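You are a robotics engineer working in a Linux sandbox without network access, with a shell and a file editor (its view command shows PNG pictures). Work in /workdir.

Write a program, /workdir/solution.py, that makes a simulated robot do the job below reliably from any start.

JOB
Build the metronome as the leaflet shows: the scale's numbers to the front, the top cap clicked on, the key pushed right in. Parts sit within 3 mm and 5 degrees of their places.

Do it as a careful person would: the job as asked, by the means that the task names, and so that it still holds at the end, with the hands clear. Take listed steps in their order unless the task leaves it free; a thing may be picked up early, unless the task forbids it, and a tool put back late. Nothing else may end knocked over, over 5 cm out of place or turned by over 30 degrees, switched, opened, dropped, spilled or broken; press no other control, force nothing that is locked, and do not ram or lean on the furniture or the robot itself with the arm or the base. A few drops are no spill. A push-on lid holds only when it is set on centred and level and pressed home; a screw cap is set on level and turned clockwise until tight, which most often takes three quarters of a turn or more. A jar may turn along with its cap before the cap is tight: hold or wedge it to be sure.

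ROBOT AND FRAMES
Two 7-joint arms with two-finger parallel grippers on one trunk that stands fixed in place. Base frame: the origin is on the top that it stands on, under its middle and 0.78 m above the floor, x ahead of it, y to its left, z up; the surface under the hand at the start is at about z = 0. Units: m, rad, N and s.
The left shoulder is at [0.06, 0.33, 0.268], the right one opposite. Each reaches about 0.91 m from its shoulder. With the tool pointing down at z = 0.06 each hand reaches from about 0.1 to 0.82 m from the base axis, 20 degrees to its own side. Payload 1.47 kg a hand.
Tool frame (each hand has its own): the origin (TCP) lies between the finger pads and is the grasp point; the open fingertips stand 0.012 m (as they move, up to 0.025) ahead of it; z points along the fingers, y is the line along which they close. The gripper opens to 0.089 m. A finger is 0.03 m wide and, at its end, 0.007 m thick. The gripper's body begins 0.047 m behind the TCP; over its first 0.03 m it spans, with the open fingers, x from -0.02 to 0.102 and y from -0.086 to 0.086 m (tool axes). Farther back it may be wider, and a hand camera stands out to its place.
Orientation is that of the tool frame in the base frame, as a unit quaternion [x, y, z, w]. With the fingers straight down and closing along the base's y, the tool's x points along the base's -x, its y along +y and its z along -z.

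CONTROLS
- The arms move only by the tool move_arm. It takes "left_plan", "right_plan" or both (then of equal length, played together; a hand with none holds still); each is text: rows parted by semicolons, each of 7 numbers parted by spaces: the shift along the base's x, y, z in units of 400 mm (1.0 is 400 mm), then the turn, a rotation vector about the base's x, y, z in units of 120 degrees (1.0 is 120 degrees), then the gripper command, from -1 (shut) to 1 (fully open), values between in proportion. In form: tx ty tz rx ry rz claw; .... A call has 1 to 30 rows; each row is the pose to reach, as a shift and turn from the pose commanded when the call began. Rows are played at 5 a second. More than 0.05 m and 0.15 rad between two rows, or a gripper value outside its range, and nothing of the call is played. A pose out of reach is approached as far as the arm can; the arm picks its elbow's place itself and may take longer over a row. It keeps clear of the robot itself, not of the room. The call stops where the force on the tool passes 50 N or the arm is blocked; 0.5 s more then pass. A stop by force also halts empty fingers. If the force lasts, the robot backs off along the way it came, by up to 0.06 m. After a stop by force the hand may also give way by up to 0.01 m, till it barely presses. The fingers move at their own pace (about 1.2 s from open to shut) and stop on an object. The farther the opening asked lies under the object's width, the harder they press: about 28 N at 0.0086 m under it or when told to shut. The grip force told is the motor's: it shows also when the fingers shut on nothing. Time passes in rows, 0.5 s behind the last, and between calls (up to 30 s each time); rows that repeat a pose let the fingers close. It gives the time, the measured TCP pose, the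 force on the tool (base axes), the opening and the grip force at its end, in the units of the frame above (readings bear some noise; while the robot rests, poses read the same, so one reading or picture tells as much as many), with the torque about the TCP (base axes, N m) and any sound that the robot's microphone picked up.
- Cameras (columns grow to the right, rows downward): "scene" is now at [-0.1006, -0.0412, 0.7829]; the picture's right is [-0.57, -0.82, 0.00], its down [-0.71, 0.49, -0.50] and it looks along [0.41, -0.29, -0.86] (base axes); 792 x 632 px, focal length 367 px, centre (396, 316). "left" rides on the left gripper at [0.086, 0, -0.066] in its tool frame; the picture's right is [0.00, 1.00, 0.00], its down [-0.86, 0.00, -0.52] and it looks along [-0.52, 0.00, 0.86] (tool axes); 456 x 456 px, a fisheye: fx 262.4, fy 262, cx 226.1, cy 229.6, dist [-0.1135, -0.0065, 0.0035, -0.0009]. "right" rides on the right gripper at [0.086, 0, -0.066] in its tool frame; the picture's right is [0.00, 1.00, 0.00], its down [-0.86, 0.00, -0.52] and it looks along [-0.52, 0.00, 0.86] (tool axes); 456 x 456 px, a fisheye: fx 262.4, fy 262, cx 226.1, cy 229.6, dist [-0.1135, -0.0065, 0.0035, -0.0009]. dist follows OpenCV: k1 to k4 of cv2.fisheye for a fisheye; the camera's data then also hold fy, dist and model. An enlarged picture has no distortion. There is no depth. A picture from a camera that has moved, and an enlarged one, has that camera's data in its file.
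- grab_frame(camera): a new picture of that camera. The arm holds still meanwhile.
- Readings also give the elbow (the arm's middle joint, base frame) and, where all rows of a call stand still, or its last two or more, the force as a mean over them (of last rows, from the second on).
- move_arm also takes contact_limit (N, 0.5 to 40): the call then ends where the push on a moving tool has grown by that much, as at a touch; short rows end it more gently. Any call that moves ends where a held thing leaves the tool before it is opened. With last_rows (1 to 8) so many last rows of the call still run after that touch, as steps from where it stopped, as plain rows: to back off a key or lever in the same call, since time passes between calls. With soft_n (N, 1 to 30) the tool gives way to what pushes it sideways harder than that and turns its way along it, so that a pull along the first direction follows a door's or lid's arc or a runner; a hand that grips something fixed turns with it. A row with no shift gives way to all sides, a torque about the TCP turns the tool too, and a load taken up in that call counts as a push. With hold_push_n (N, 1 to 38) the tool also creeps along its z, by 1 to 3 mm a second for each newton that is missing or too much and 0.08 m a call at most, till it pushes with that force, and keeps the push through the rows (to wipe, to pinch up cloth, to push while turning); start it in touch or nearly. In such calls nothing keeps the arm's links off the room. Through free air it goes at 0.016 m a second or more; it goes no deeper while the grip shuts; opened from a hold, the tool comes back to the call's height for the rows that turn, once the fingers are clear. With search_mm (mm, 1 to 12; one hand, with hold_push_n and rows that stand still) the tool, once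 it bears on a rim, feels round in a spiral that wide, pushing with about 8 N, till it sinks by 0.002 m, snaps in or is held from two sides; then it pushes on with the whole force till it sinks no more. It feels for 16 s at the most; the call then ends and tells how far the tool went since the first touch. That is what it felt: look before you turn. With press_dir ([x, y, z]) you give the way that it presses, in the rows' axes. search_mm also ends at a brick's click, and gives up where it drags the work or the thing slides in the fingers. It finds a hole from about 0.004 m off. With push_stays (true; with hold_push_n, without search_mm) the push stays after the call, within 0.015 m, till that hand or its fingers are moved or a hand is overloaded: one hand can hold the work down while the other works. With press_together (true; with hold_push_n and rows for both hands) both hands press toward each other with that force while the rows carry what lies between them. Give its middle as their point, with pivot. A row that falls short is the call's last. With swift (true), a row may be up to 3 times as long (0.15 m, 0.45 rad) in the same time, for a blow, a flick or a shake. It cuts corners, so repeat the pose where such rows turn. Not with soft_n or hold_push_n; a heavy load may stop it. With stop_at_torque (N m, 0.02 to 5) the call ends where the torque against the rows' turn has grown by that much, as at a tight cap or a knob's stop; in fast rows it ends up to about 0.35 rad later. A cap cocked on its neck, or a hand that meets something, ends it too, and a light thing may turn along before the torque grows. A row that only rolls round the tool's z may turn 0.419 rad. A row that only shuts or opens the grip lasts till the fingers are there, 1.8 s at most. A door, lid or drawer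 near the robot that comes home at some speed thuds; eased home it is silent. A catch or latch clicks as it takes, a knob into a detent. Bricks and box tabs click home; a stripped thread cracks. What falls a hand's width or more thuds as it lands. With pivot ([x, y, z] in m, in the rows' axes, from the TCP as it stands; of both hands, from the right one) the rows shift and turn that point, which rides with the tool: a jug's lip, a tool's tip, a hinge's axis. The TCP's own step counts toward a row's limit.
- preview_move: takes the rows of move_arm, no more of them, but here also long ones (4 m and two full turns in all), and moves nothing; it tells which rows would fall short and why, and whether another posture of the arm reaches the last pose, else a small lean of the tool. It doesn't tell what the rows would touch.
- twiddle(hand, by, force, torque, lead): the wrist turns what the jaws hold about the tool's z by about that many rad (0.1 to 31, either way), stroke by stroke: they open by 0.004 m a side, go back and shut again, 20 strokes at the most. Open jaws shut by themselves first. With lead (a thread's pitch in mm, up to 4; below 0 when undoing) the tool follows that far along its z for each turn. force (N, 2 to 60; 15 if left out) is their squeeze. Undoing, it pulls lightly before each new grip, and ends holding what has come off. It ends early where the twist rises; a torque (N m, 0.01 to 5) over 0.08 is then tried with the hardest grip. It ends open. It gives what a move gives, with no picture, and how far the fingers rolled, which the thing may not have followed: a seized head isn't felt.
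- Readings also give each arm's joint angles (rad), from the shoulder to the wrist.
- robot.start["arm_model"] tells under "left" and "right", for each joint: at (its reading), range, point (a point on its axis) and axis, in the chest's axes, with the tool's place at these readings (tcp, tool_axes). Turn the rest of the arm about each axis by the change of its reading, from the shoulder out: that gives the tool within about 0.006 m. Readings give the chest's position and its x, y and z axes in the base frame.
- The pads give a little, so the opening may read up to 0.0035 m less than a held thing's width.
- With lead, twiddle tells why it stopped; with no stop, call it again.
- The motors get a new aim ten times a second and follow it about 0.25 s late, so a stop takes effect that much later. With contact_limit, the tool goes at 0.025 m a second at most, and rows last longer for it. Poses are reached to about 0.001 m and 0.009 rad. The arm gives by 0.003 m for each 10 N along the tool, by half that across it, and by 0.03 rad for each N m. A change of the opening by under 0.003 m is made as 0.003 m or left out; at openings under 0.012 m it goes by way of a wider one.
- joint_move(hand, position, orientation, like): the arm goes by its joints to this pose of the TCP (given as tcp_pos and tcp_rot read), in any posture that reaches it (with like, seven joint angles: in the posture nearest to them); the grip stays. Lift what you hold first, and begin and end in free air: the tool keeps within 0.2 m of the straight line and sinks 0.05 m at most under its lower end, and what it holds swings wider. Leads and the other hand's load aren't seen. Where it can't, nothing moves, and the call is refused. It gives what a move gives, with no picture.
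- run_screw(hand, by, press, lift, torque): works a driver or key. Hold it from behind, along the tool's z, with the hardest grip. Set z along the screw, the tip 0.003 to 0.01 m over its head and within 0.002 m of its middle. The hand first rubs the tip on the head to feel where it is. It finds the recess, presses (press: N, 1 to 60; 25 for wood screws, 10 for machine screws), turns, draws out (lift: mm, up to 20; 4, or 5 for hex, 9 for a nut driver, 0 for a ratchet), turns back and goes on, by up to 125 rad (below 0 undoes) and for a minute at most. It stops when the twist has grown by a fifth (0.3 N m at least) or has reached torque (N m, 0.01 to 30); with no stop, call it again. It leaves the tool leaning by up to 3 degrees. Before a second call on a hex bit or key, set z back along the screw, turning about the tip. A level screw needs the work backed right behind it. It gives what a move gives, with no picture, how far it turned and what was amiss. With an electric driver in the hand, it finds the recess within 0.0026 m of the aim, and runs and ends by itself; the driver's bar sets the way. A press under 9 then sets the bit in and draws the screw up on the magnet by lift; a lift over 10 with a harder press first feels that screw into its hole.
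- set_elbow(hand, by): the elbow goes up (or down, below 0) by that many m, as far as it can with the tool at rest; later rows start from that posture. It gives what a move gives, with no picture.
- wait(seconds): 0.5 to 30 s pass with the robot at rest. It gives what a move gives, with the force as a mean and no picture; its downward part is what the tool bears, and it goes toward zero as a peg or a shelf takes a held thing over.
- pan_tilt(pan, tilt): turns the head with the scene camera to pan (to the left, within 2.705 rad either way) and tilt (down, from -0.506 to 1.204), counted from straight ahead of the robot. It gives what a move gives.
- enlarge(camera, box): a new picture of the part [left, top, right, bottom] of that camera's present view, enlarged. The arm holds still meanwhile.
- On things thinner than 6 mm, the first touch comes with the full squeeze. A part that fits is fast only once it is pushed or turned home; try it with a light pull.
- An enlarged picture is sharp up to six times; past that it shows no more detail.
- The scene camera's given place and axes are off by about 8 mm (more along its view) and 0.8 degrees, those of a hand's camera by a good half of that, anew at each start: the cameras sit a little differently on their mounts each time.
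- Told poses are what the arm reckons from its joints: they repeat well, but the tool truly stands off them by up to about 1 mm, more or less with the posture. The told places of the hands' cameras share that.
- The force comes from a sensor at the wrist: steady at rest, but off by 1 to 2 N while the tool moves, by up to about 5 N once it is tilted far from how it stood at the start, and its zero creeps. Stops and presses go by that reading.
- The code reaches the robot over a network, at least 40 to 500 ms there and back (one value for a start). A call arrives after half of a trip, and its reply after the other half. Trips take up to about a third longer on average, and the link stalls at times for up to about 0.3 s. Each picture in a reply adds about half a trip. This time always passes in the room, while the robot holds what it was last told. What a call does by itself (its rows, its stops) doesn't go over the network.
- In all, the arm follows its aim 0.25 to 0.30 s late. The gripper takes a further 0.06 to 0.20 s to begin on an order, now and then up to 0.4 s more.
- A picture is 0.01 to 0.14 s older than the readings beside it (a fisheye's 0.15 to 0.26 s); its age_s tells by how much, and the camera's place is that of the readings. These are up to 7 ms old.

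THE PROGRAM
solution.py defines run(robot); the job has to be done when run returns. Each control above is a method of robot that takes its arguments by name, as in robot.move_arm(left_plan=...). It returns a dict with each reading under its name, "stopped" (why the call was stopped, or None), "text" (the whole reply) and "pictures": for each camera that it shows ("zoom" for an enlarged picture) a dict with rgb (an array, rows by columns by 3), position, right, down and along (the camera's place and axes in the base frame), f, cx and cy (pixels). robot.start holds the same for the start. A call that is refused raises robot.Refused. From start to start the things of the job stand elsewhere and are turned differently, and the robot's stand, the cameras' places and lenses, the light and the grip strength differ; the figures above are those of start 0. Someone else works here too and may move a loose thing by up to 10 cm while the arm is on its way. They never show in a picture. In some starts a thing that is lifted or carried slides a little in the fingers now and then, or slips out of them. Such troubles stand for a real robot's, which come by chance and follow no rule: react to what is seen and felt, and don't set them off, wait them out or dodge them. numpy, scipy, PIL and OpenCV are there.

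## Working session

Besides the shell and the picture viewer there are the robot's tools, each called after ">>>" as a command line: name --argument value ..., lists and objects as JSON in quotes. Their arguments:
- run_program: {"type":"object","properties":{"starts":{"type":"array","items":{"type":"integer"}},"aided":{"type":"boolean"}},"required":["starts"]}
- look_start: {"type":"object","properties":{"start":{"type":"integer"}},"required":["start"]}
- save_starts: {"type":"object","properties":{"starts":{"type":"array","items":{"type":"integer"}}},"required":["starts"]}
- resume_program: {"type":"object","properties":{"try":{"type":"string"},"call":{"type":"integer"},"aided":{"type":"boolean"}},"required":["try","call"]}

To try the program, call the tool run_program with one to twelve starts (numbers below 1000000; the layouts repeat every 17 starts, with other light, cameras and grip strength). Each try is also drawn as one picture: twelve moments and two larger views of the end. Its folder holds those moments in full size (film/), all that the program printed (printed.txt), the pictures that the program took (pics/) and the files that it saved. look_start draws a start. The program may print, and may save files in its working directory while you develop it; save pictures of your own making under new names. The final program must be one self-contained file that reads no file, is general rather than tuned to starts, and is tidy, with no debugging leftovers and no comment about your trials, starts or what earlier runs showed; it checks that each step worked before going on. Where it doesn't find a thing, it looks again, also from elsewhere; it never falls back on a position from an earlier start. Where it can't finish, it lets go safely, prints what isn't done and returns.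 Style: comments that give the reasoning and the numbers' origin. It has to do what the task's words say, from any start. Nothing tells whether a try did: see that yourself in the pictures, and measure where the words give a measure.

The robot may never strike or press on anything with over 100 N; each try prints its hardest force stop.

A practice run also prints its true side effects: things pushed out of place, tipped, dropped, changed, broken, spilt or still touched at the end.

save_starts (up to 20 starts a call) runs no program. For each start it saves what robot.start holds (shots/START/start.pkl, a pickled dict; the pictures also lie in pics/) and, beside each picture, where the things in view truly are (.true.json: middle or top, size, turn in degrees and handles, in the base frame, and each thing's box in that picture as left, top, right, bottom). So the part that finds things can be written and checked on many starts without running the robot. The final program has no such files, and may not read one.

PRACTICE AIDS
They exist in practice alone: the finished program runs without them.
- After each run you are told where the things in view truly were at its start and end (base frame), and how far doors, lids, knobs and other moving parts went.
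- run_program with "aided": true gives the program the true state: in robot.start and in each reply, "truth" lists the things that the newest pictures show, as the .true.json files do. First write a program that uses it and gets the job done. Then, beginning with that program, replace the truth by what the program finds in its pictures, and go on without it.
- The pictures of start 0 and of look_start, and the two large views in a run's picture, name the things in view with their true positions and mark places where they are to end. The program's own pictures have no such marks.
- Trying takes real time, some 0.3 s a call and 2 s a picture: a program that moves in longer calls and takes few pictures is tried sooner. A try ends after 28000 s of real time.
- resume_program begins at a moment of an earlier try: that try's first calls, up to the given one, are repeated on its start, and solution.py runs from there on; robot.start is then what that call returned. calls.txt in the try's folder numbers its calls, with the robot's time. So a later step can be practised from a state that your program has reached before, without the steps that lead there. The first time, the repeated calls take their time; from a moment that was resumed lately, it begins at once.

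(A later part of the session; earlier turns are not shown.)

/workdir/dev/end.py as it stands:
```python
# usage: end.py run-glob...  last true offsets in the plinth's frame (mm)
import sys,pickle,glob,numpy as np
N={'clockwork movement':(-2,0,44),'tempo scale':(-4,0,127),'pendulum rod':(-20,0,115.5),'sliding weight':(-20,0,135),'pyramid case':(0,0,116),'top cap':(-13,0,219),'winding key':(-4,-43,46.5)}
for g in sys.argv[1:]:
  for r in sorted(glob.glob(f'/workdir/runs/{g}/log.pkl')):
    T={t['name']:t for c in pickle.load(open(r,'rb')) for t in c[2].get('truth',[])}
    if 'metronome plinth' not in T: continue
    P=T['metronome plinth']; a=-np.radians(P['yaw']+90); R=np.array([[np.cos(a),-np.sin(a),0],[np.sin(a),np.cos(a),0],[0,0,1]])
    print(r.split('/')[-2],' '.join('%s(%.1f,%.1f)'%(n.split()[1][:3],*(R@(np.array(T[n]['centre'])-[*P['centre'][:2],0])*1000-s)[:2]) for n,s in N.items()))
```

>>> run_program --starts '[34,35,36,37,38,39,40,41,42,43,44,45]' --aided true

```text
start 34: the program ran to its end; ended at 607 s after 289 calls; force stops 0; side effects: none; picture: runs/038_start34/film.png
truly, at the start (base frame, m): clockwork movement middle [0.211, -0.015, 0.028], turned 26.0 degrees; tempo scale middle [0.309, -0.175, 0.083], turned -90.0 degrees; pendulum rod middle [0.302, -0.103, 0.086], turned -90.0 degrees; sliding weight middle [0.221, -0.147, 0.016], turned 131.0 degrees; pyramid case middle [0.233, -0.477, 0.1], turned -25.0 degrees; winding key middle [0.211, -0.601, 0.022], turned -90.0 degrees; top cap middle [0.31, -0.601, 0.022], turned 94.0 degrees; mug middle [0.588, -0.119, 0.588], turned -95.0 degrees; desk calculator seven button middle [0.541, -0.261, 0.561], slid to -0.0 (shut 0.0, open 0.003); silver bangle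 middle [0.28, -0.82, 0.006], turned 0.0 degrees; desk calculator eight button middle [0.566, -0.258, 0.561], slid to -0.0 (shut 0.0, open 0.003); desk calculator four button middle [0.544, -0.287, 0.561], slid to -0.0 (shut 0.0, open 0.003); desk calculator nine button middle [0.592, -0.255, 0.561], slid to -0.0 (shut 0.0, open 0.003); desk calculator middle [0.582, -0.275, 0.549], turned 7.0 degrees; desk calculator five button middle [0.57, -0.284, 0.561], slid to -0.0 (shut 0.0, open 0.003); desk calculator one button middle [0.547, -0.313, 0.561], slid to -0.0 (shut 0.0, open 0.003)
truly, at the end (base frame, m): clockwork movement middle [0.258, -0.308, 0.044], turned -92.0 degrees; tempo scale middle [0.255, -0.309, 0.127], turned -92.0 degrees; pendulum rod middle [0.238, -0.31, 0.115], turned -106.0 degrees; sliding weight middle [0.238, -0.31, 0.135], turned 83.0 degrees; pyramid case middle [0.259, -0.308, 0.116], turned -90.0 degrees; winding key middle [0.255, -0.352, 0.047], turned -90.0 degrees; top cap middle [0.246, -0.308, 0.219], turned -90.0 degrees; ultrasonic cleaner lid middle [0.497, -0.66, 0.124], turned to -0.0 degrees (shut 0.0, open 100.0); ultrasonic cleaner start button middle [0.407, -0.72, 0.048], slid to -0.0 (shut 0.0, open 0.003); ultrasonic cleaner middle [0.478, -0.66, 0.06], turned -90.0 degrees; leaflet middle [0.45, -0.31, 0.154], turned -90.0 degrees; metronome plinth middle [0.26, -0.309, 0.023], turned -90.0 degrees; battery tester middle [0.592, 0.07, 0.563], turned 7.0 degrees; project board middle [0.259, -0.31, 0.019], turned -90.0 degrees; cell phone middle [0.595, 0.047, 0.545], turned -75.0 degrees; silver bangle middle [0.28, -0.82, 0.006], turned 0.0 degrees
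truly, parts that move: desk calculator seven button slides from 0 (shut) to 3 (open) mm: -0 at the start, -0 to -0 on the way, -0 at the end; desk calculator eight button slides from 0 (shut) to 3 (open) mm: -0 at the start, -0 to -0 on the way, -0 at the end; desk calculator four button slides from 0 (shut) to 3 (open) mm: -0 at the start, -0 to -0 on the way, -0 at the end; desk calculator nine button slides from 0 (shut) to 3 (open) mm: -0 at the start, -0 to -0 on the way, -0 at the end; desk calculator five button slides from 0 (shut) to 3 (open) mm: -0 at the start, -0 to -0 on the way, -0 at the end; desk calculator one button slides from 0 (shut) to 3 (open) mm: -0 at the start, -0 to -0 on the way, -0 at the end; ultrasonic cleaner start button slides from 0 (shut) to 3 (open) mm: -0 at the start, -0 to -0 on the way, -0 at the end; ultrasonic cleaner lid turns from 0 (shut) to 100 (open) degrees: -0 at the start, -0 to -0 on the way, -0 at the end
The metronome is built.

start 35: the program ran to its end; ended at 803 s after 357 calls; force stops 0; side effects: none; picture: runs/038_start35/film.png
truly, at the start (base frame, m): clockwork movement middle [0.219, -0.02, 0.028], turned -85.0 degrees; tempo scale middle [0.309, -0.175, 0.083], turned -90.0 degrees; pendulum rod middle [0.302, -0.103, 0.086], turned -90.0 degrees; sliding weight middle [0.214, -0.165, 0.016], turned 12.0 degrees; pyramid case middle [0.196, -0.472, 0.1], turned 40.0 degrees; winding key middle [0.211, -0.601, 0.022], turned -90.0 degrees; top cap middle [0.296, -0.595, 0.022], turned -90.0 degrees; mug middle [0.588, -0.119, 0.588], turned -95.0 degrees; desk calculator seven button middle [0.554, -0.271, 0.561], slid to -0.0 (shut 0.0, open 0.003); desk calculator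 eight button middle [0.58, -0.269, 0.561], slid to -0.0 (shut 0.0, open 0.003); desk calculator four button middle [0.555, -0.297, 0.561], slid to -0.0 (shut 0.0, open 0.003); desk calculator middle [0.594, -0.287, 0.549], turned 3.0 degrees; desk calculator nine button middle [0.606, -0.268, 0.561], slid to -0.0 (shut 0.0, open 0.003); desk calculator five button middle [0.581, -0.295, 0.561], slid to -0.0 (shut 0.0, open 0.003); desk calculator one button middle [0.557, -0.323, 0.561], slid to -0.0 (shut 0.0, open 0.003); bench lamp middle [0.501, 0.01, 0.228], turned -90.0 degrees
truly, at the end (base frame, m): clockwork movement middle [0.258, -0.308, 0.044], turned -92.0 degrees; tempo scale middle [0.256, -0.308, 0.127], turned -94.0 degrees; pendulum rod middle [0.239, -0.31, 0.115], turned -104.0 degrees; sliding weight middle [0.239, -0.31, 0.135], turned -24.0 degrees; pyramid case middle [0.258, -0.309, 0.116], turned -90.0 degrees; winding key middle [0.254, -0.352, 0.047], turned -91.0 degrees; top cap middle [0.246, -0.309, 0.219], turned -90.0 degrees; ultrasonic cleaner lid middle [0.497, -0.66, 0.124], turned to -0.0 degrees (shut 0.0, open 100.0); ultrasonic cleaner start button middle [0.407, -0.72, 0.048], slid to -0.0 (shut 0.0, open 0.003); ultrasonic cleaner middle [0.478, -0.66, 0.06], turned -90.0 degrees; leaflet middle [0.45, -0.31, 0.154], turned -90.0 degrees; metronome plinth middle [0.26, -0.309, 0.023], turned -90.0 degrees; project board middle [0.259, -0.31, 0.019], turned -90.0 degrees; silver bangle middle [0.28, -0.82, 0.006], turned 0.0 degrees; running medal middle [0.36, -0.83, 0.003], turned 0.0 degrees; buttons jar middle [0.55, -0.56, 0.584], turned -143.0 degrees
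truly, parts that move: desk calculator seven button slides from 0 (shut) to 3 (open) mm: -0 at the start, -0 to -0 on the way, -0 at the end; desk calculator eight button slides from 0 (shut) to 3 (open) mm: -0 at the start, -0 to -0 on the way, -0 at the end; desk calculator four button slides from 0 (shut) to 3 (open) mm: -0 at the start, -0 to -0 on the way, -0 at the end; desk calculator nine button slides from 0 (shut) to 3 (open) mm: -0 at the start, -0 to -0 on the way, -0 at the end; desk calculator five button slides from 0 (shut) to 3 (open) mm: -0 at the start, -0 to -0 on the way, -0 at the end; desk calculator one button slides from 0 (shut) to 3 (open) mm: -0 at the start, -0 to -0 on the way, -0 at the end; ultrasonic cleaner start button slides from 0 (shut) to 3 (open) mm: -0 at the start, -0 to -0 on the way, -0 at the end; ultrasonic cleaner lid turns from 0 (shut) to 100 (open) degrees: -0 at the start, -0 to -0 on the way, -0 at the end
Trying again: the movement slipped out of the fingers.
Trying again: the weight slipped out of the fingers.
The metronome is built.

start 36: the program ran to its end; ended at 608 s after 305 calls; force stops 0; side effects: none; picture: runs/038_start36/film.png
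truly, at the start (base frame, m): clockwork movement middle [0.22, -0.066, 0.028], turned 63.0 degrees; tempo scale middle [0.309, -0.225, 0.083], turned -90.0 degrees; pendulum rod middle [0.302, -0.153, 0.086], turned -90.0 degrees; sliding weight middle [0.225, -0.255, 0.016], turned 172.0 degrees; pyramid case middle [0.208, -0.508, 0.1], turned -150.0 degrees; winding key middle [0.211, -0.651, 0.022], turned -90.0 degrees; top cap middle [0.326, -0.65, 0.022], turned -69.0 degrees; mug middle [0.588, -0.169, 0.588], turned -95.0 degrees; silver bangle middle [0.28, -0.87, 0.006], turned 0.0 degrees; ultrasonic cleaner start button middle [0.407, -0.77, 0.048], slid to -0.0 (shut 0.0, open 0.003); desk calculator middle [0.588, -0.333, 0.549], turned 8.0 degrees; bench lamp middle [0.501, -0.04, 0.228], turned -90.0 degrees; running medal middle [0.36, -0.88, 0.003], turned 0.0 degrees; ultrasonic cleaner lid middle [0.497, -0.71, 0.124], turned to -0.0 degrees (shut 0.0, open 100.0); denim patch middle [0.263, -1.046, 0.001], its own corners [[0.198, -1.115, 0.001], [0.326, -1.108, 0.005], [0.325, -0.981, 0.001], [0.197, -0.987, 0.001]], 100% lying open
truly, at the end (base frame, m): clockwork movement middle [0.258, -0.359, 0.044], turned -92.0 degrees; tempo scale middle [0.256, -0.358, 0.127], turned -92.0 degrees; pendulum rod middle [0.24, -0.361, 0.115], turned -106.0 degrees; sliding weight middle [0.24, -0.361, 0.135], turned 96.0 degrees; pyramid case middle [0.261, -0.361, 0.116], turned -90.0 degrees; winding key middle [0.255, -0.403, 0.047], turned -91.0 degrees; top cap middle [0.249, -0.361, 0.219], turned 90.0 degrees; ultrasonic cleaner lid middle [0.497, -0.71, 0.124], turned to -0.0 degrees (shut 0.0, open 100.0); ultrasonic cleaner start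 button middle [0.407, -0.77, 0.048], slid to -0.0 (shut 0.0, open 0.003); ultrasonic cleaner middle [0.478, -0.71, 0.06], turned -90.0 degrees; leaflet middle [0.45, -0.36, 0.154], turned -90.0 degrees; metronome plinth middle [0.26, -0.36, 0.023], turned -90.0 degrees; battery tester middle [0.578, -0.001, 0.563], turned 4.0 degrees; battery tester contact spring middle [0.559, -0.031, 0.574], slid to -0.0 (shut 0.0, open 0.002); project board middle [0.259, -0.36, 0.019], turned -90.0 degrees; cell phone middle [0.58, -0.024, 0.545], turned -78.0 degrees
truly, parts that move: ultrasonic cleaner start button slides from 0 (shut) to 3 (open) mm: -0 at the start, -0 to -0 on the way, -0 at the end; ultrasonic cleaner lid turns from 0 (shut) to 100 (open) degrees: -0 at the start, -0 to -0 on the way, -0 at the end; bench lamp switch slides from 0 (shut) to 2 (open) mm: -0 at the start, -0 to -0 on the way, -0 at the end; battery tester contact spring slides from 0 (shut) to 2 (open) mm: -0 at the start, -0 to -0 on the way, -0 at the end
The metronome is built.

start 37: the program ran to its end; ended at 308 s after 104 calls; force stops 12, the hardest at 79 N; side effects: bench lamp tipped; bench lamp was pushed out of place; bench lamp is still touched; picture: runs/038_start37/film.png
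truly, at the start (base frame, m): clockwork movement middle [0.269, -0.115, 0.028], turned -158.0 degrees; tempo scale middle [0.309, -0.275, 0.083], turned -90.0 degrees; pendulum rod middle [0.302, -0.203, 0.086], turned -90.0 degrees; sliding weight middle [0.211, -0.181, 0.016], turned -33.0 degrees; pyramid case middle [0.252, -0.557, 0.1], turned -114.0 degrees; winding key middle [0.211, -0.701, 0.022], turned -90.0 degrees; top cap middle [0.297, -0.695, 0.022], turned -90.0 degrees; bench lamp middle [0.501, -0.09, 0.228], turned -90.0 degrees; bench lamp plug middle [0.688, 0.0, 0.15], turned -90.0 degrees; counting coin bank middle [0.56, 0.13, 0.055], turned -90.0 degrees; bench lamp switch middle [0.573, -0.137, 0.022], slid to -0.0 (shut 0.0, open 0.002); coin middle [0.413, 0.114, 0.005], turned -141.0 degrees; bench lamp cord middle [0.648, -0.022, 0.033]; coin middle [0.388, 0.123, 0.005], turned -71.0 degrees; coin middle [0.422, 0.137, 0.005], turned 8.0 degrees; coin middle [0.446, 0.146, 0.005], turned 160.0 degrees
truly, at the end (base frame, m): clockwork movement middle [0.269, -0.115, 0.028], turned -158.0 degrees; tempo scale middle [0.309, -0.275, 0.083], turned -90.0 degrees; pendulum rod middle [0.302, -0.203, 0.086], turned -90.0 degrees; sliding weight middle [0.211, -0.181, 0.016], turned -33.0 degrees; pyramid case middle [0.252, -0.557, 0.1], turned -114.0 degrees; winding key middle [0.211, -0.701, 0.022], turned -90.0 degrees; top cap middle [0.297, -0.695, 0.022], turned -90.0 degrees; bench lamp middle [0.304, -0.217, 0.153], turned -93.0 degrees; bench lamp switch middle [0.51, -0.215, 0.067], slid to -0.0 (shut 0.0, open 0.002); metronome plinth middle [0.259, -0.41, 0.023], turned -90.0 degrees; project board middle [0.259,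 -0.41, 0.019], turned -90.0 degrees; charging pad middle [0.465, -0.303, 0.007], turned -91.0 degrees; leaflet middle [0.519, -0.455, 0.154], turned -97.0 degrees; bench lamp cord middle [0.603, -0.091, 0.103]; battery tester contact spring middle [0.567, -0.051, 0.574], slid to -0.0 (shut 0.0, open 0.002); battery tester middle [0.591, -0.026, 0.563], turned -8.0 degrees
truly, parts that move: bench lamp switch slides from 0 (shut) to 2 (open) mm: -0 at the start, -0 to -0 on the way, -0 at the end; battery tester contact spring slides from 0 (shut) to 2 (open) mm: -0 at the start, -0 to -0 on the way, -0 at the end; battery tester test button slides from 0 (shut) to 3 (open) mm: -0 at the start, -0 to -0 on the way, -0 at the end; ultrasonic cleaner lid turns from 0 (shut) to 100 (open) degrees: -0 at the start, -0 to -0 on the way, -0 at the end; desk calculator seven button slides from 0 (shut) to 3 (open) mm: -0 at the start, -0 to -0 on the way, -0 at the end; desk calculator four button slides from 0 (shut) to 3 (open) mm: -0 at the start, -0 to -0 on the way, -0 at the end; desk calculator one button slides from 0 (shut) to 3 (open) mm: -0 at the start, -0 to -0 on the way, -0 at the end; desk calculator clear button slides from 0 (shut) to 3 (open) mm: -0 at the start, -0 to -0 on the way, -0 at the end
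Trying again: the arm was stopped on its way.
Trying again: the arm was stopped on its way.
Trying again: the arm was stopped on its way.
Trying again: the arm was stopped on its way.
Trying again: the arm was stopped on its way.
Trying again: the arm was stopped on its way.
Trying again: the arm was stopped on its way.
Trying again: the arm was stopped on its way.
Trying again: the arm was stopped on its way.
Trying again: the arm was stopped on its way.
Trying again: the arm was stopped on its way.
Trying again: the arm was stopped on its way.
Stopped: the arm was stopped on its way. Not fitted: movement, scale, rod, weight, case, cap, key.

start 38: the program ran to its end; ended at 640 s after 311 calls; force stops 0; side effects: none; picture: runs/038_start38/film.png
truly, at the start (base frame, m): clockwork movement middle [0.219, -0.022, 0.028], turned 157.0 degrees; tempo scale middle [0.309, -0.175, 0.083], turned -90.0 degrees; pendulum rod middle [0.302, -0.103, 0.086], turned -90.0 degrees; sliding weight middle [0.252, -0.09, 0.016], turned -81.0 degrees; pyramid case middle [0.271, -0.485, 0.1], turned -96.0 degrees; winding key middle [0.211, -0.601, 0.022], turned -90.0 degrees; top cap middle [0.296, -0.595, 0.022], turned -90.0 degrees; battery tester middle [0.577, 0.042, 0.563], turned 9.0 degrees; desk calculator middle [0.588, -0.275, 0.549], turned 11.0 degrees; silver bangle middle [0.28, -0.82, 0.006], turned 0.0 degrees; bench lamp middle [0.501, 0.01, 0.228], turned -90.0 degrees; leaflet middle [0.45, -0.31, 0.154], turned -90.0 degrees; ultrasonic cleaner start button middle [0.407, -0.72, 0.048], slid to -0.0 (shut 0.0, open 0.003); running medal middle [0.36, -0.83, 0.003], turned 0.0 degrees
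truly, at the end (base frame, m): clockwork movement middle [0.258, -0.308, 0.044], turned -92.0 degrees; tempo scale middle [0.256, -0.309, 0.127], turned -92.0 degrees; pendulum rod middle [0.24, -0.31, 0.115], turned -107.0 degrees; sliding weight middle [0.24, -0.31, 0.135], turned -126.0 degrees; pyramid case middle [0.259, -0.309, 0.116], turned -90.0 degrees; winding key middle [0.255, -0.352, 0.046], turned -91.0 degrees; top cap middle [0.247, -0.309, 0.219], turned -90.0 degrees; ultrasonic cleaner lid middle [0.497, -0.66, 0.124], turned to -0.0 degrees (shut 0.0, open 100.0); ultrasonic cleaner start button middle [0.407, -0.72, 0.048], slid to -0.0 (shut 0.0, open 0.003); ultrasonic cleaner middle [0.478, -0.66, 0.06], turned -90.0 degrees; leaflet middle [0.45, -0.31, 0.154], turned -90.0 degrees; metronome plinth middle [0.26, -0.309, 0.023], turned -90.0 degrees; battery tester middle [0.577, 0.042, 0.563], turned 9.0 degrees; project board middle [0.259, -0.31, 0.019], turned -90.0 degrees; battery tester contact spring middle [0.561, 0.01, 0.574], slid to -0.0 (shut 0.0, open 0.002); silver bangle middle [0.28, -0.82, 0.006], turned 0.0 degrees
truly, parts that move: ultrasonic cleaner start button slides from 0 (shut) to 3 (open) mm: -0 at the start, -0 to -0 on the way, -0 at the end; ultrasonic cleaner lid turns from 0 (shut) to 100 (open) degrees: -0 at the start, -0 to -0 on the way, -0 at the end; bench lamp switch slides from 0 (shut) to 2 (open) mm: -0 at the start, -0 to -0 on the way, -0 at the end; battery tester contact spring slides from 0 (shut) to 2 (open) mm: -0 at the start, -0 to -0 on the way, -0 at the end
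The metronome is built.

start 39: the program ran to its end; ended at 782 s after 391 calls; force stops 0; side effects: none; picture: runs/038_start39/film.png
truly, at the start (base frame, m): clockwork movement middle [0.261, -0.143, 0.028], turned -140.0 degrees; tempo scale middle [0.309, -0.275, 0.083], turned -90.0 degrees; pendulum rod middle [0.302, -0.203, 0.086], turned -90.0 degrees; sliding weight middle [0.205, -0.295, 0.016], turned 172.0 degrees; pyramid case middle [0.207, -0.569, 0.1], turned 20.0 degrees; winding key middle [0.211, -0.701, 0.022], turned -90.0 degrees; top cap middle [0.315, -0.69, 0.022], turned 83.0 degrees; cell phone middle [0.586, -0.065, 0.545], turned -86.0 degrees; battery tester middle [0.587, -0.042, 0.563], turned -4.0 degrees; mug middle [0.588, -0.219, 0.588], turned -95.0 degrees; silver bangle middle [0.28, -0.92, 0.006], turned 0.0 degrees; ultrasonic cleaner start button middle [0.407, -0.82, 0.048], slid to -0.0 (shut 0.0, open 0.003); bench lamp middle [0.501, -0.09, 0.228], turned -90.0 degrees; desk calculator seven button middle [0.538, -0.363, 0.561], slid to -0.0 (shut 0.0, open 0.003); desk calculator eight button middle [0.564, -0.361, 0.561], slid to -0.0 (shut 0.0, open 0.003); running medal middle [0.36, -0.93, 0.003], turned 0.0 degrees
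truly, at the end (base frame, m): clockwork movement middle [0.258, -0.409, 0.044], turned -92.0 degrees; tempo scale middle [0.256, -0.409, 0.127], turned -92.0 degrees; pendulum rod middle [0.24, -0.411, 0.115], turned -106.0 degrees; sliding weight middle [0.24, -0.411, 0.135], turned -24.0 degrees; pyramid case middle [0.26, -0.41, 0.116], turned -90.0 degrees; winding key middle [0.255, -0.453, 0.047], turned -91.0 degrees; top cap middle [0.248, -0.41, 0.219], turned -90.0 degrees; ultrasonic cleaner lid middle [0.497, -0.76, 0.124], turned to -0.0 degrees (shut 0.0, open 100.0); ultrasonic cleaner start button middle [0.407, -0.82, 0.048], slid to -0.0 (shut 0.0, open 0.003); ultrasonic cleaner middle [0.478, -0.76, 0.06], turned -90.0 degrees; leaflet middle [0.45, -0.41, 0.154], turned -90.0 degrees; metronome plinth middle [0.26, -0.41, 0.023], turned -90.0 degrees; project board middle [0.259, -0.41, 0.019], turned -90.0 degrees; battery tester middle [0.587, -0.042, 0.563], turned -4.0 degrees; cell phone middle [0.586, -0.065, 0.545], turned -86.0 degrees; silver bangle middle [0.28, -0.92, 0.006], turned 0.0 degrees
truly, parts that move: ultrasonic cleaner start button slides from 0 (shut) to 3 (open) mm: -0 at the start, -0 to -0 on the way, -0 at the end; desk calculator seven button slides from 0 (shut) to 3 (open) mm: -0 at the start, -0 to -0 on the way, -0 at the end; desk calculator eight button slides from 0 (shut) to 3 (open) mm: -0 at the start, -0 to -0 on the way, -0 at the end; ultrasonic cleaner lid turns from 0 (shut) to 100 (open) degrees: -0 at the start, -0 to -0 on the way, -0 at the end; desk calculator four button slides from 0 (shut) to 3 (open) mm: -0 at the start, -0 to -0 on the way, -0 at the end; desk calculator one button slides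 from 0 (shut) to 3 (open) mm: -0 at the start, -0 to -0 on the way, -0 at the end; desk calculator clear button slides from 0 (shut) to 3 (open) mm: -0 at the start, -0 to -0 on the way, -0 at the end; desk calculator five button slides from 0 (shut) to 3 (open) mm: -0 at the start, -0 to -0 on the way, -0 at the end
Trying again: the key slipped out of the fingers.
The metronome is built.

start 40: the program ran to its end; ended at 851 s after 393 calls; force stops 0; side effects: none; picture: runs/038_start40/film.png
truly, at the start (base frame, m): clockwork movement middle [0.233, -0.176, 0.028], turned -55.0 degrees; tempo scale middle [0.309, -0.175, 0.083], turned -90.0 degrees; pendulum rod middle [0.302, -0.103, 0.086], turned -90.0 degrees; sliding weight middle [0.285, -0.066, 0.016], turned 147.0 degrees; pyramid case middle [0.272, -0.485, 0.1], turned -96.0 degrees; winding key middle [0.212, -0.601, 0.022], turned -90.0 degrees; top cap middle [0.294, -0.609, 0.022], turned 99.0 degrees; mug middle [0.588, -0.119, 0.588], turned -95.0 degrees; desk calculator seven button middle [0.546, -0.265, 0.561], slid to -0.0 (shut 0.0, open 0.003); desk calculator eight button middle [0.572, -0.26, 0.561], slid to -0.0 (shut 0.0, open 0.003); desk calculator four button middle [0.551, -0.29, 0.561], slid to -0.0 (shut 0.0, open 0.003); desk calculator nine button middle [0.597, -0.255, 0.561], slid to -0.0 (shut 0.0, open 0.003); desk calculator middle [0.588, -0.275, 0.549], turned 11.0 degrees; desk calculator five button middle [0.577, -0.285, 0.561], slid to -0.0 (shut 0.0, open 0.003); desk calculator one button middle [0.556, -0.316, 0.561], slid to -0.0 (shut 0.0, open 0.003); desk calculator divide button middle [0.623, -0.25, 0.561], slid to -0.0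 (shut 0.0, open 0.003)
truly, at the end (base frame, m): clockwork movement middle [0.258, -0.309, 0.044], turned -92.0 degrees; tempo scale middle [0.256, -0.309, 0.127], turned -92.0 degrees; pendulum rod middle [0.24, -0.31, 0.115], turned -106.0 degrees; sliding weight middle [0.24, -0.311, 0.135], turned 66.0 degrees; pyramid case middle [0.261, -0.309, 0.116], turned -90.0 degrees; winding key middle [0.254, -0.353, 0.047], turned -92.0 degrees; top cap middle [0.248, -0.309, 0.219], turned 90.0 degrees; ultrasonic cleaner lid middle [0.497, -0.66, 0.124], turned to -0.0 degrees (shut 0.0, open 100.0); ultrasonic cleaner start button middle [0.407, -0.72, 0.048], slid to -0.0 (shut 0.0, open 0.003); ultrasonic cleaner middle [0.478, -0.66, 0.06], turned -90.0 degrees; leaflet middle [0.45, -0.31, 0.154], turned -90.0 degrees; metronome plinth middle [0.26, -0.31, 0.023], turned -90.0 degrees; battery tester middle [0.589, 0.068, 0.563], turned -2.0 degrees; project board middle [0.259, -0.31, 0.019], turned -90.0 degrees; cell phone middle [0.588, 0.044, 0.545], turned -85.0 degrees; silver bangle middle [0.28, -0.82, 0.006], turned 0.0 degrees
truly, parts that move: desk calculator seven button slides from 0 (shut) to 3 (open) mm: -0 at the start, -0 to -0 on the way, -0 at the end; desk calculator eight button slides from 0 (shut) to 3 (open) mm: -0 at the start, -0 to -0 on the way, -0 at the end; desk calculator four button slides from 0 (shut) to 3 (open) mm: -0 at the start, -0 to -0 on the way, -0 at the end; desk calculator nine button slides from 0 (shut) to 3 (open) mm: -0 at the start, -0 to -0 on the way, -0 at the end; desk calculator five button slides from 0 (shut) to 3 (open) mm: -0 at the start, -0 to -0 on the way, -0 at the end; desk calculator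 one button slides from 0 (shut) to 3 (open) mm: -0 at the start, -0 to -0 on the way, -0 at the end; desk calculator divide button slides from 0 (shut) to 3 (open) mm: -0 at the start, -0 to -0 on the way, -0 at the end; ultrasonic cleaner start button slides from 0 (shut) to 3 (open) mm: -0 at the start, -0 to -0 on the way, -0 at the end
Trying again: the movement is not where it was.
The metronome is built.

start 41: the program ran to its end; ended at 984 s after 431 calls; force stops 0; side effects: none; picture: runs/038_start41/film.png
truly, at the start (base frame, m): clockwork movement middle [0.22, -0.185, 0.028], turned -82.0 degrees; tempo scale middle [0.309, -0.175, 0.083], turned -90.0 degrees; pendulum rod middle [0.302, -0.103, 0.086], turned -90.0 degrees; sliding weight middle [0.312, -0.214, 0.016], turned -173.0 degrees; pyramid case middle [0.216, -0.479, 0.1], turned 80.0 degrees; winding key middle [0.211, -0.601, 0.022], turned -90.0 degrees; top cap middle [0.296, -0.595, 0.022], turned -90.0 degrees; cell phone middle [0.589, 0.025, 0.545], turned -80.0 degrees; mug middle [0.588, -0.119, 0.588], turned -95.0 degrees; desk calculator seven button middle [0.546, -0.265, 0.561], slid to -0.0 (shut 0.0, open 0.003); silver bangle middle [0.28, -0.82, 0.006], turned 0.0 degrees; desk calculator eight button middle [0.572, -0.26, 0.561], slid to -0.0 (shut 0.0, open 0.003); desk calculator four button middle [0.551, -0.29, 0.561], slid to -0.0 (shut 0.0, open 0.003); desk calculator nine button middle [0.597, -0.255, 0.561], slid to -0.0 (shut 0.0, open 0.003); desk calculator middle [0.588, -0.275, 0.549], turned 11.0 degrees; desk calculator five button middle [0.577, -0.285, 0.561], slid to -0.0 (shut 0.0, open 0.003)
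truly, at the end (base frame, m): clockwork movement middle [0.258, -0.308, 0.044], turned -92.0 degrees; tempo scale middle [0.256, -0.309, 0.127], turned -92.0 degrees; pendulum rod middle [0.242, -0.309, 0.115], turned -68.0 degrees; sliding weight middle [0.242, -0.31, 0.135], turned -5.0 degrees; pyramid case middle [0.26, -0.309, 0.116], turned -90.0 degrees; winding key middle [0.254, -0.352, 0.047], turned -92.0 degrees; top cap middle [0.247, -0.309, 0.219], turned -91.0 degrees; ultrasonic cleaner lid middle [0.497, -0.66, 0.124], turned to -0.0 degrees (shut 0.0, open 100.0); ultrasonic cleaner start button middle [0.407, -0.72, 0.048], slid to -0.0 (shut 0.0, open 0.003); ultrasonic cleaner middle [0.478, -0.66, 0.06], turned -90.0 degrees; leaflet middle [0.45, -0.31, 0.154], turned -90.0 degrees; metronome plinth middle [0.26, -0.309, 0.023], turned -90.0 degrees; project board middle [0.259, -0.31, 0.019], turned -90.0 degrees; battery tester middle [0.587, 0.049, 0.563], turned 2.0 degrees; battery tester contact spring middle [0.568, 0.02, 0.574], slid to -0.0 (shut 0.0, open 0.002); silver bangle middle [0.28, -0.82, 0.006], turned 0.0 degrees
truly, parts that move: desk calculator seven button slides from 0 (shut) to 3 (open) mm: -0 at the start, -0 to -0 on the way, -0 at the end; desk calculator eight button slides from 0 (shut) to 3 (open) mm: -0 at the start, -0 to -0 on the way, -0 at the end; desk calculator four button slides from 0 (shut) to 3 (open) mm: -0 at the start, -0 to -0 on the way, -0 at the end; desk calculator nine button slides from 0 (shut) to 3 (open) mm: -0 at the start, -0 to -0 on the way, -0 at the end; desk calculator five button slides from 0 (shut) to 3 (open) mm: -0 at the start, -0 to -0 on the way, -0 at the end; ultrasonic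 cleaner start button slides from 0 (shut) to 3 (open) mm: -0 at the start, -0 to -0 on the way, -0 at the end; ultrasonic cleaner lid turns from 0 (shut) to 100 (open) degrees: -0 at the start, -0 to -0 on the way, -0 at the end; desk calculator one button slides from 0 (shut) to 3 (open) mm: -0 at the start, -0 to -0 on the way, -0 at the end
Trying again: the weight slipped out of the fingers.
Trying again: the cap does not go in.
The metronome is built.

start 42: the program ran to its end; ended at 662 s after 337 calls; force stops 0; side effects: none; picture: runs/038_start42/film.png
truly, at the start (base frame, m): clockwork movement middle [0.21, -0.2, 0.028], turned 169.0 degrees; tempo scale middle [0.309, -0.175, 0.083], turned -90.0 degrees; pendulum rod middle [0.302, -0.103, 0.086], turned -90.0 degrees; sliding weight middle [0.217, -0.03, 0.016], turned -82.0 degrees; pyramid case middle [0.228, -0.455, 0.1], turned -114.0 degrees; winding key middle [0.211, -0.601, 0.022], turned -90.0 degrees; top cap middle [0.28, -0.606, 0.022], turned -49.0 degrees; mug middle [0.588, -0.119, 0.588], turned -95.0 degrees; desk calculator seven button middle [0.553, -0.264, 0.561], slid to -0.0 (shut 0.0, open 0.003); desk calculator eight button middle [0.579, -0.262, 0.561], slid to -0.0 (shut 0.0, open 0.003); desk calculator four button middle [0.556, -0.29, 0.561], slid to -0.0 (shut 0.0, open 0.003); silver bangle middle [0.28, -0.82, 0.006], turned 0.0 degrees; desk calculator middle [0.594, -0.278, 0.549], turned 6.0 degrees; desk calculator nine button middle [0.605, -0.259, 0.561], slid to -0.0 (shut 0.0, open 0.003); desk calculator five button middle [0.582, -0.287, 0.561], slid to -0.0 (shut 0.0, open 0.003); desk calculator one button middle [0.559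, -0.316, 0.561], slid to -0.0 (shut 0.0, open 0.003)
truly, at the end (base frame, m): clockwork movement middle [0.258, -0.308, 0.044], turned -92.0 degrees; tempo scale middle [0.255, -0.308, 0.127], turned -92.0 degrees; pendulum rod middle [0.238, -0.309, 0.115], turned -104.0 degrees; sliding weight middle [0.238, -0.309, 0.135], turned -128.0 degrees; pyramid case middle [0.259, -0.308, 0.116], turned -90.0 degrees; winding key middle [0.255, -0.352, 0.047], turned -90.0 degrees; top cap middle [0.246, -0.308, 0.219], turned 90.0 degrees; ultrasonic cleaner lid middle [0.497, -0.66, 0.124], turned to -0.0 degrees (shut 0.0, open 100.0); ultrasonic cleaner start button middle [0.407, -0.72, 0.048], slid to -0.0 (shut 0.0, open 0.003); ultrasonic cleaner middle [0.478, -0.66, 0.06], turned -90.0 degrees; leaflet middle [0.45, -0.31, 0.154], turned -90.0 degrees; metronome plinth middle [0.26, -0.309, 0.023], turned -90.0 degrees; project board middle [0.259, -0.31, 0.019], turned -90.0 degrees; silver bangle middle [0.28, -0.82, 0.006], turned 0.0 degrees; running medal middle [0.36, -0.83, 0.003], turned 0.0 degrees; rechargeable battery middle [0.562, -0.422, 0.547], turned -100.0 degrees
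truly, parts that move: desk calculator seven button slides from 0 (shut) to 3 (open) mm: -0 at the start, -0 to -0 on the way, -0 at the end; desk calculator eight button slides from 0 (shut) to 3 (open) mm: -0 at the start, -0 to -0 on the way, -0 at the end; desk calculator four button slides from 0 (shut) to 3 (open) mm: -0 at the start, -0 to -0 on the way, -0 at the end; desk calculator nine button slides from 0 (shut) to 3 (open) mm: -0 at the start, -0 to -0 on the way, -0 at the end; desk calculator five button slides from 0 (shut) to 3 (open) mm: -0 at the start, -0 to -0 on the way, -0 at the end; desk calculator one button slides from 0 (shut) to 3 (open) mm: -0 at the start, -0 to -0 on the way, -0 at the end; ultrasonic cleaner start button slides from 0 (shut) to 3 (open) mm: -0 at the start, -0 to -0 on the way, -0 at the end; ultrasonic cleaner lid turns from 0 (shut) to 100 (open) degrees: -0 at the start, -0 to -0 on the way, -0 at the end
The metronome is built.

start 43: the program ran to its end; ended at 812 s after 343 calls; force stops 0; side effects: none; picture: runs/038_start43/film.png
truly, at the start (base frame, m): clockwork movement middle [0.256, -0.204, 0.028], turned -174.0 degrees; tempo scale middle [0.309, -0.175, 0.083], turned -90.0 degrees; pendulum rod middle [0.302, -0.103, 0.086], turned -90.0 degrees; sliding weight middle [0.197, -0.015, 0.016], turned 99.0 degrees; pyramid case middle [0.272, -0.485, 0.1], turned -96.0 degrees; winding key middle [0.212, -0.601, 0.022], turned -90.0 degrees; top cap middle [0.297, -0.595, 0.022], turned -90.0 degrees; mug middle [0.588, -0.119, 0.588], turned -95.0 degrees; rechargeable battery middle [0.576, 0.157, 0.547], turned -87.0 degrees; silver bangle middle [0.28, -0.82,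 0.006], turned 0.0 degrees; desk calculator seven button middle [0.559, -0.268, 0.561], slid to -0.0 (shut 0.0, open 0.003); desk calculator eight button middle [0.585, -0.265, 0.561], slid to -0.0 (shut 0.0, open 0.003); desk calculator four button middle [0.562, -0.294, 0.561], slid to -0.0 (shut 0.0, open 0.003); desk calculator middle [0.6, -0.282, 0.549], turned 5.0 degrees; desk calculator nine button middle [0.611, -0.263, 0.561], slid to -0.0 (shut 0.0, open 0.003); desk calculator five button middle [0.588, -0.291, 0.561], slid to -0.0 (shut 0.0, open 0.003)
truly, at the end (base frame, m): clockwork movement middle [0.257, -0.309, 0.044], turned -92.0 degrees; tempo scale middle [0.256, -0.309, 0.127], turned -92.0 degrees; pendulum rod middle [0.239, -0.31, 0.115], turned -106.0 degrees; sliding weight middle [0.239, -0.311, 0.135], turned 37.0 degrees; pyramid case middle [0.259, -0.309, 0.116], turned -90.0 degrees; winding key middle [0.255, -0.353, 0.047], turned -91.0 degrees; top cap middle [0.246, -0.309, 0.219], turned -90.0 degrees; ultrasonic cleaner lid middle [0.497, -0.66, 0.124], turned to -0.0 degrees (shut 0.0, open 100.0); ultrasonic cleaner start button middle [0.407, -0.72, 0.048], slid to -0.0 (shut 0.0, open 0.003); rechargeable battery middle [0.576, 0.157, 0.547], turned -87.0 degrees; ultrasonic cleaner middle [0.478, -0.66, 0.06], turned -90.0 degrees; leaflet middle [0.45, -0.31, 0.154], turned -90.0 degrees; metronome plinth middle [0.259, -0.31, 0.023], turned -90.0 degrees; battery tester middle [0.584, 0.068, 0.563], turned 12.0 degrees; battery tester contact spring middle [0.569, 0.036, 0.574], slid to -0.0 (shut 0.0, open 0.002); project board middle [0.259, -0.31, 0.019], turned -90.0 degrees
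truly, parts that move: desk calculator seven button slides from 0 (shut) to 3 (open) mm: -0 at the start, -0 to -0 on the way, -0 at the end; desk calculator eight button slides from 0 (shut) to 3 (open) mm: -0 at the start, -0 to -0 on the way, -0 at the end; desk calculator four button slides from 0 (shut) to 3 (open) mm: -0 at the start, -0 to -0 on the way, -0 at the end; desk calculator nine button slides from 0 (shut) to 3 (open) mm: -0 at the start, -0 to -0 on the way, -0 at the end; desk calculator five button slides from 0 (shut) to 3 (open) mm: -0 at the start, -0 to -0 on the way, -0 at the end; ultrasonic cleaner start button slides from 0 (shut) to 3 (open) mm: -0 at the start, -0 to -0 on the way, -0 at the end; ultrasonic cleaner lid turns from 0 (shut) to 100 (open) degrees: -0 at the start, -0 to -0 on the way, -0 at the end; desk calculator one button slides from 0 (shut) to 3 (open) mm: -0 at the start, -0 to -0 on the way, -0 at the end
The metronome is built.

start 44: the program ran to its end; ended at 668 s after 284 calls; force stops 0; side effects: none; picture: runs/038_start44/film.png
truly, at the start (base frame, m): clockwork movement middle [0.22, -0.185, 0.028], turned -82.0 degrees; tempo scale middle [0.309, -0.175, 0.083], turned -90.0 degrees; pendulum rod middle [0.302, -0.103, 0.086], turned -90.0 degrees; sliding weight middle [0.197, -0.021, 0.016], turned -98.0 degrees; pyramid case middle [0.27, -0.439, 0.1], turned 91.0 degrees; winding key middle [0.211, -0.601, 0.022], turned -90.0 degrees; top cap middle [0.278, -0.591, 0.022], turned 126.0 degrees; mug middle [0.588, -0.119, 0.588], turned -95.0 degrees; desk calculator seven button middle [0.549, -0.255, 0.561], slid to -0.0 (shut 0.0, open 0.003); desk calculator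 four button middle [0.55, -0.281, 0.561], slid to -0.0 (shut 0.0, open 0.003); desk calculator eight button middle [0.575, -0.254, 0.561], slid to -0.0 (shut 0.0, open 0.003); desk calculator middle [0.588, -0.272, 0.549], turned 1.0 degrees; bench lamp middle [0.501, 0.01, 0.228], turned -90.0 degrees; silver bangle middle [0.28, -0.82, 0.006], turned 0.0 degrees; leaflet middle [0.45, -0.31, 0.154], turned -90.0 degrees
truly, at the end (base frame, m): clockwork movement middle [0.258, -0.308, 0.044], turned -92.0 degrees; tempo scale middle [0.256, -0.308, 0.127], turned -92.0 degrees; pendulum rod middle [0.239, -0.31, 0.115], turned -105.0 degrees; sliding weight middle [0.239, -0.31, 0.135], turned -159.0 degrees; pyramid case middle [0.259, -0.308, 0.116], turned -90.0 degrees; winding key middle [0.255, -0.352, 0.047], turned -91.0 degrees; top cap middle [0.247, -0.308, 0.219], turned -90.0 degrees; ultrasonic cleaner lid middle [0.497, -0.66, 0.124], turned to -0.0 degrees (shut 0.0, open 100.0); ultrasonic cleaner start button middle [0.407, -0.72, 0.048], slid to -0.0 (shut 0.0, open 0.003); ultrasonic cleaner middle [0.478, -0.66, 0.06], turned -90.0 degrees; leaflet middle [0.45, -0.31, 0.154], turned -90.0 degrees; metronome plinth middle [0.26, -0.309, 0.023], turned -90.0 degrees; project board middle [0.259, -0.31, 0.019], turned -90.0 degrees; battery tester middle [0.587, 0.052, 0.563], turned 5.0 degrees; silver bangle middle [0.28, -0.82, 0.006], turned 0.0 degrees; cell phone middle [0.589, 0.029, 0.545], turned -78.0 degrees
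truly, parts that move: desk calculator seven button slides from 0 (shut) to 3 (open) mm: -0 at the start, -0 to -0 on the way, -0 at the end; desk calculator four button slides from 0 (shut) to 3 (open) mm: -0 at the start, -0 to -0 on the way, -0 at the end; desk calculator eight button slides from 0 (shut) to 3 (open) mm: -0 at the start, -0 to -0 on the way, -0 at the end; ultrasonic cleaner start button slides from 0 (shut) to 3 (open) mm: -0 at the start, -0 to -0 on the way, -0 at the end; ultrasonic cleaner lid turns from 0 (shut) to 100 (open) degrees: -0 at the start, -0 to -0 on the way, -0 at the end; bench lamp switch slides from 0 (shut) to 2 (open) mm: -0 at the start, -0 to -0 on the way, -0 at the end
The metronome is built.

start 45: the program ran to its end; ended at 757 s after 363 calls; force stops 0; side effects: none; picture: runs/038_start45/film.png
truly, at the start (base frame, m): clockwork movement middle [0.22, -0.135, 0.028], turned -82.0 degrees; tempo scale middle [0.309, -0.125, 0.083], turned -90.0 degrees; pendulum rod middle [0.302, -0.053, 0.086], turned -90.0 degrees; sliding weight middle [0.231, -0.041, 0.016], turned 40.0 degrees; pyramid case middle [0.264, -0.396, 0.1], turned -177.0 degrees; winding key middle [0.211, -0.551, 0.022], turned -90.0 degrees; top cap middle [0.31, -0.546, 0.022], turned 47.0 degrees; mug middle [0.588, -0.069, 0.588], turned -95.0 degrees; desk calculator seven button middle [0.557, -0.214, 0.561], slid to -0.0 (shut 0.0, open 0.003); silver bangle middle [0.28, -0.77, 0.006], turned 0.0 degrees; desk calculator eight button middle [0.582, -0.211, 0.561], slid to -0.0 (shut 0.0, open 0.003); desk calculator four button middle [0.56, -0.24, 0.561], slid to -0.0 (shut 0.0, open 0.003); desk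 calculator middle [0.598, -0.227, 0.549], turned 7.0 degrees; desk calculator nine button middle [0.608, -0.208, 0.561], slid to -0.0 (shut 0.0, open 0.003); desk calculator five button middle [0.586, -0.237, 0.561], slid to -0.0 (shut 0.0, open 0.003); desk calculator one button middle [0.563, -0.266, 0.561], slid to -0.0 (shut 0.0, open 0.003)
truly, at the end (base frame, m): clockwork movement middle [0.258, -0.259, 0.044], turned -92.0 degrees; tempo scale middle [0.256, -0.259, 0.127], turned -92.0 degrees; pendulum rod middle [0.24, -0.26, 0.115], turned -106.0 degrees; sliding weight middle [0.24, -0.261, 0.135], turned -7.0 degrees; pyramid case middle [0.259, -0.258, 0.116], turned -90.0 degrees; winding key middle [0.255, -0.303, 0.047], turned -91.0 degrees; top cap middle [0.246, -0.258, 0.219], turned 89.0 degrees; ultrasonic cleaner lid middle [0.497, -0.61, 0.124], turned to -0.0 degrees (shut 0.0, open 100.0); ultrasonic cleaner start button middle [0.407, -0.67, 0.048], slid to -0.0 (shut 0.0, open 0.003); ultrasonic cleaner middle [0.478, -0.61, 0.06], turned -90.0 degrees; leaflet middle [0.45, -0.26, 0.154], turned -90.0 degrees; metronome plinth middle [0.26, -0.26, 0.023], turned -90.0 degrees; project board middle [0.259, -0.26, 0.019], turned -90.0 degrees; battery tester middle [0.591, 0.108, 0.563], turned -1.0 degrees; silver bangle middle [0.28, -0.77, 0.006], turned 0.0 degrees; cell phone middle [0.591, 0.084, 0.545], turned -83.0 degrees
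truly, parts that move: desk calculator seven button slides from 0 (shut) to 3 (open) mm: -0 at the start, -0 to -0 on the way, -0 at the end; desk calculator eight button slides from 0 (shut) to 3 (open) mm: -0 at the start, -0 to -0 on the way, -0 at the end; desk calculator four button slides from 0 (shut) to 3 (open) mm: -0 at the start, -0 to -0 on the way, -0 at the end; desk calculator nine button slides from 0 (shut) to 3 (open) mm: -0 at the start, -0 to -0 on the way, -0 at the end; desk calculator five button slides from 0 (shut) to 3 (open) mm: -0 at the start, -0 to -0 on the way, -0 at the end; desk calculator one button slides from 0 (shut) to 3 (open) mm: -0 at the start, -0 to -0 on the way, -0 at the end; ultrasonic cleaner start button slides from 0 (shut) to 3 (open) mm: -0 at the start, -0 to -0 on the way, -0 at the end; ultrasonic cleaner lid turns from 0 (shut) to 100 (open) degrees: -0 at the start, -0 to -0 on the way, -0 at the end
Trying again: the key does not find the slot in the case.
The metronome is built.
```

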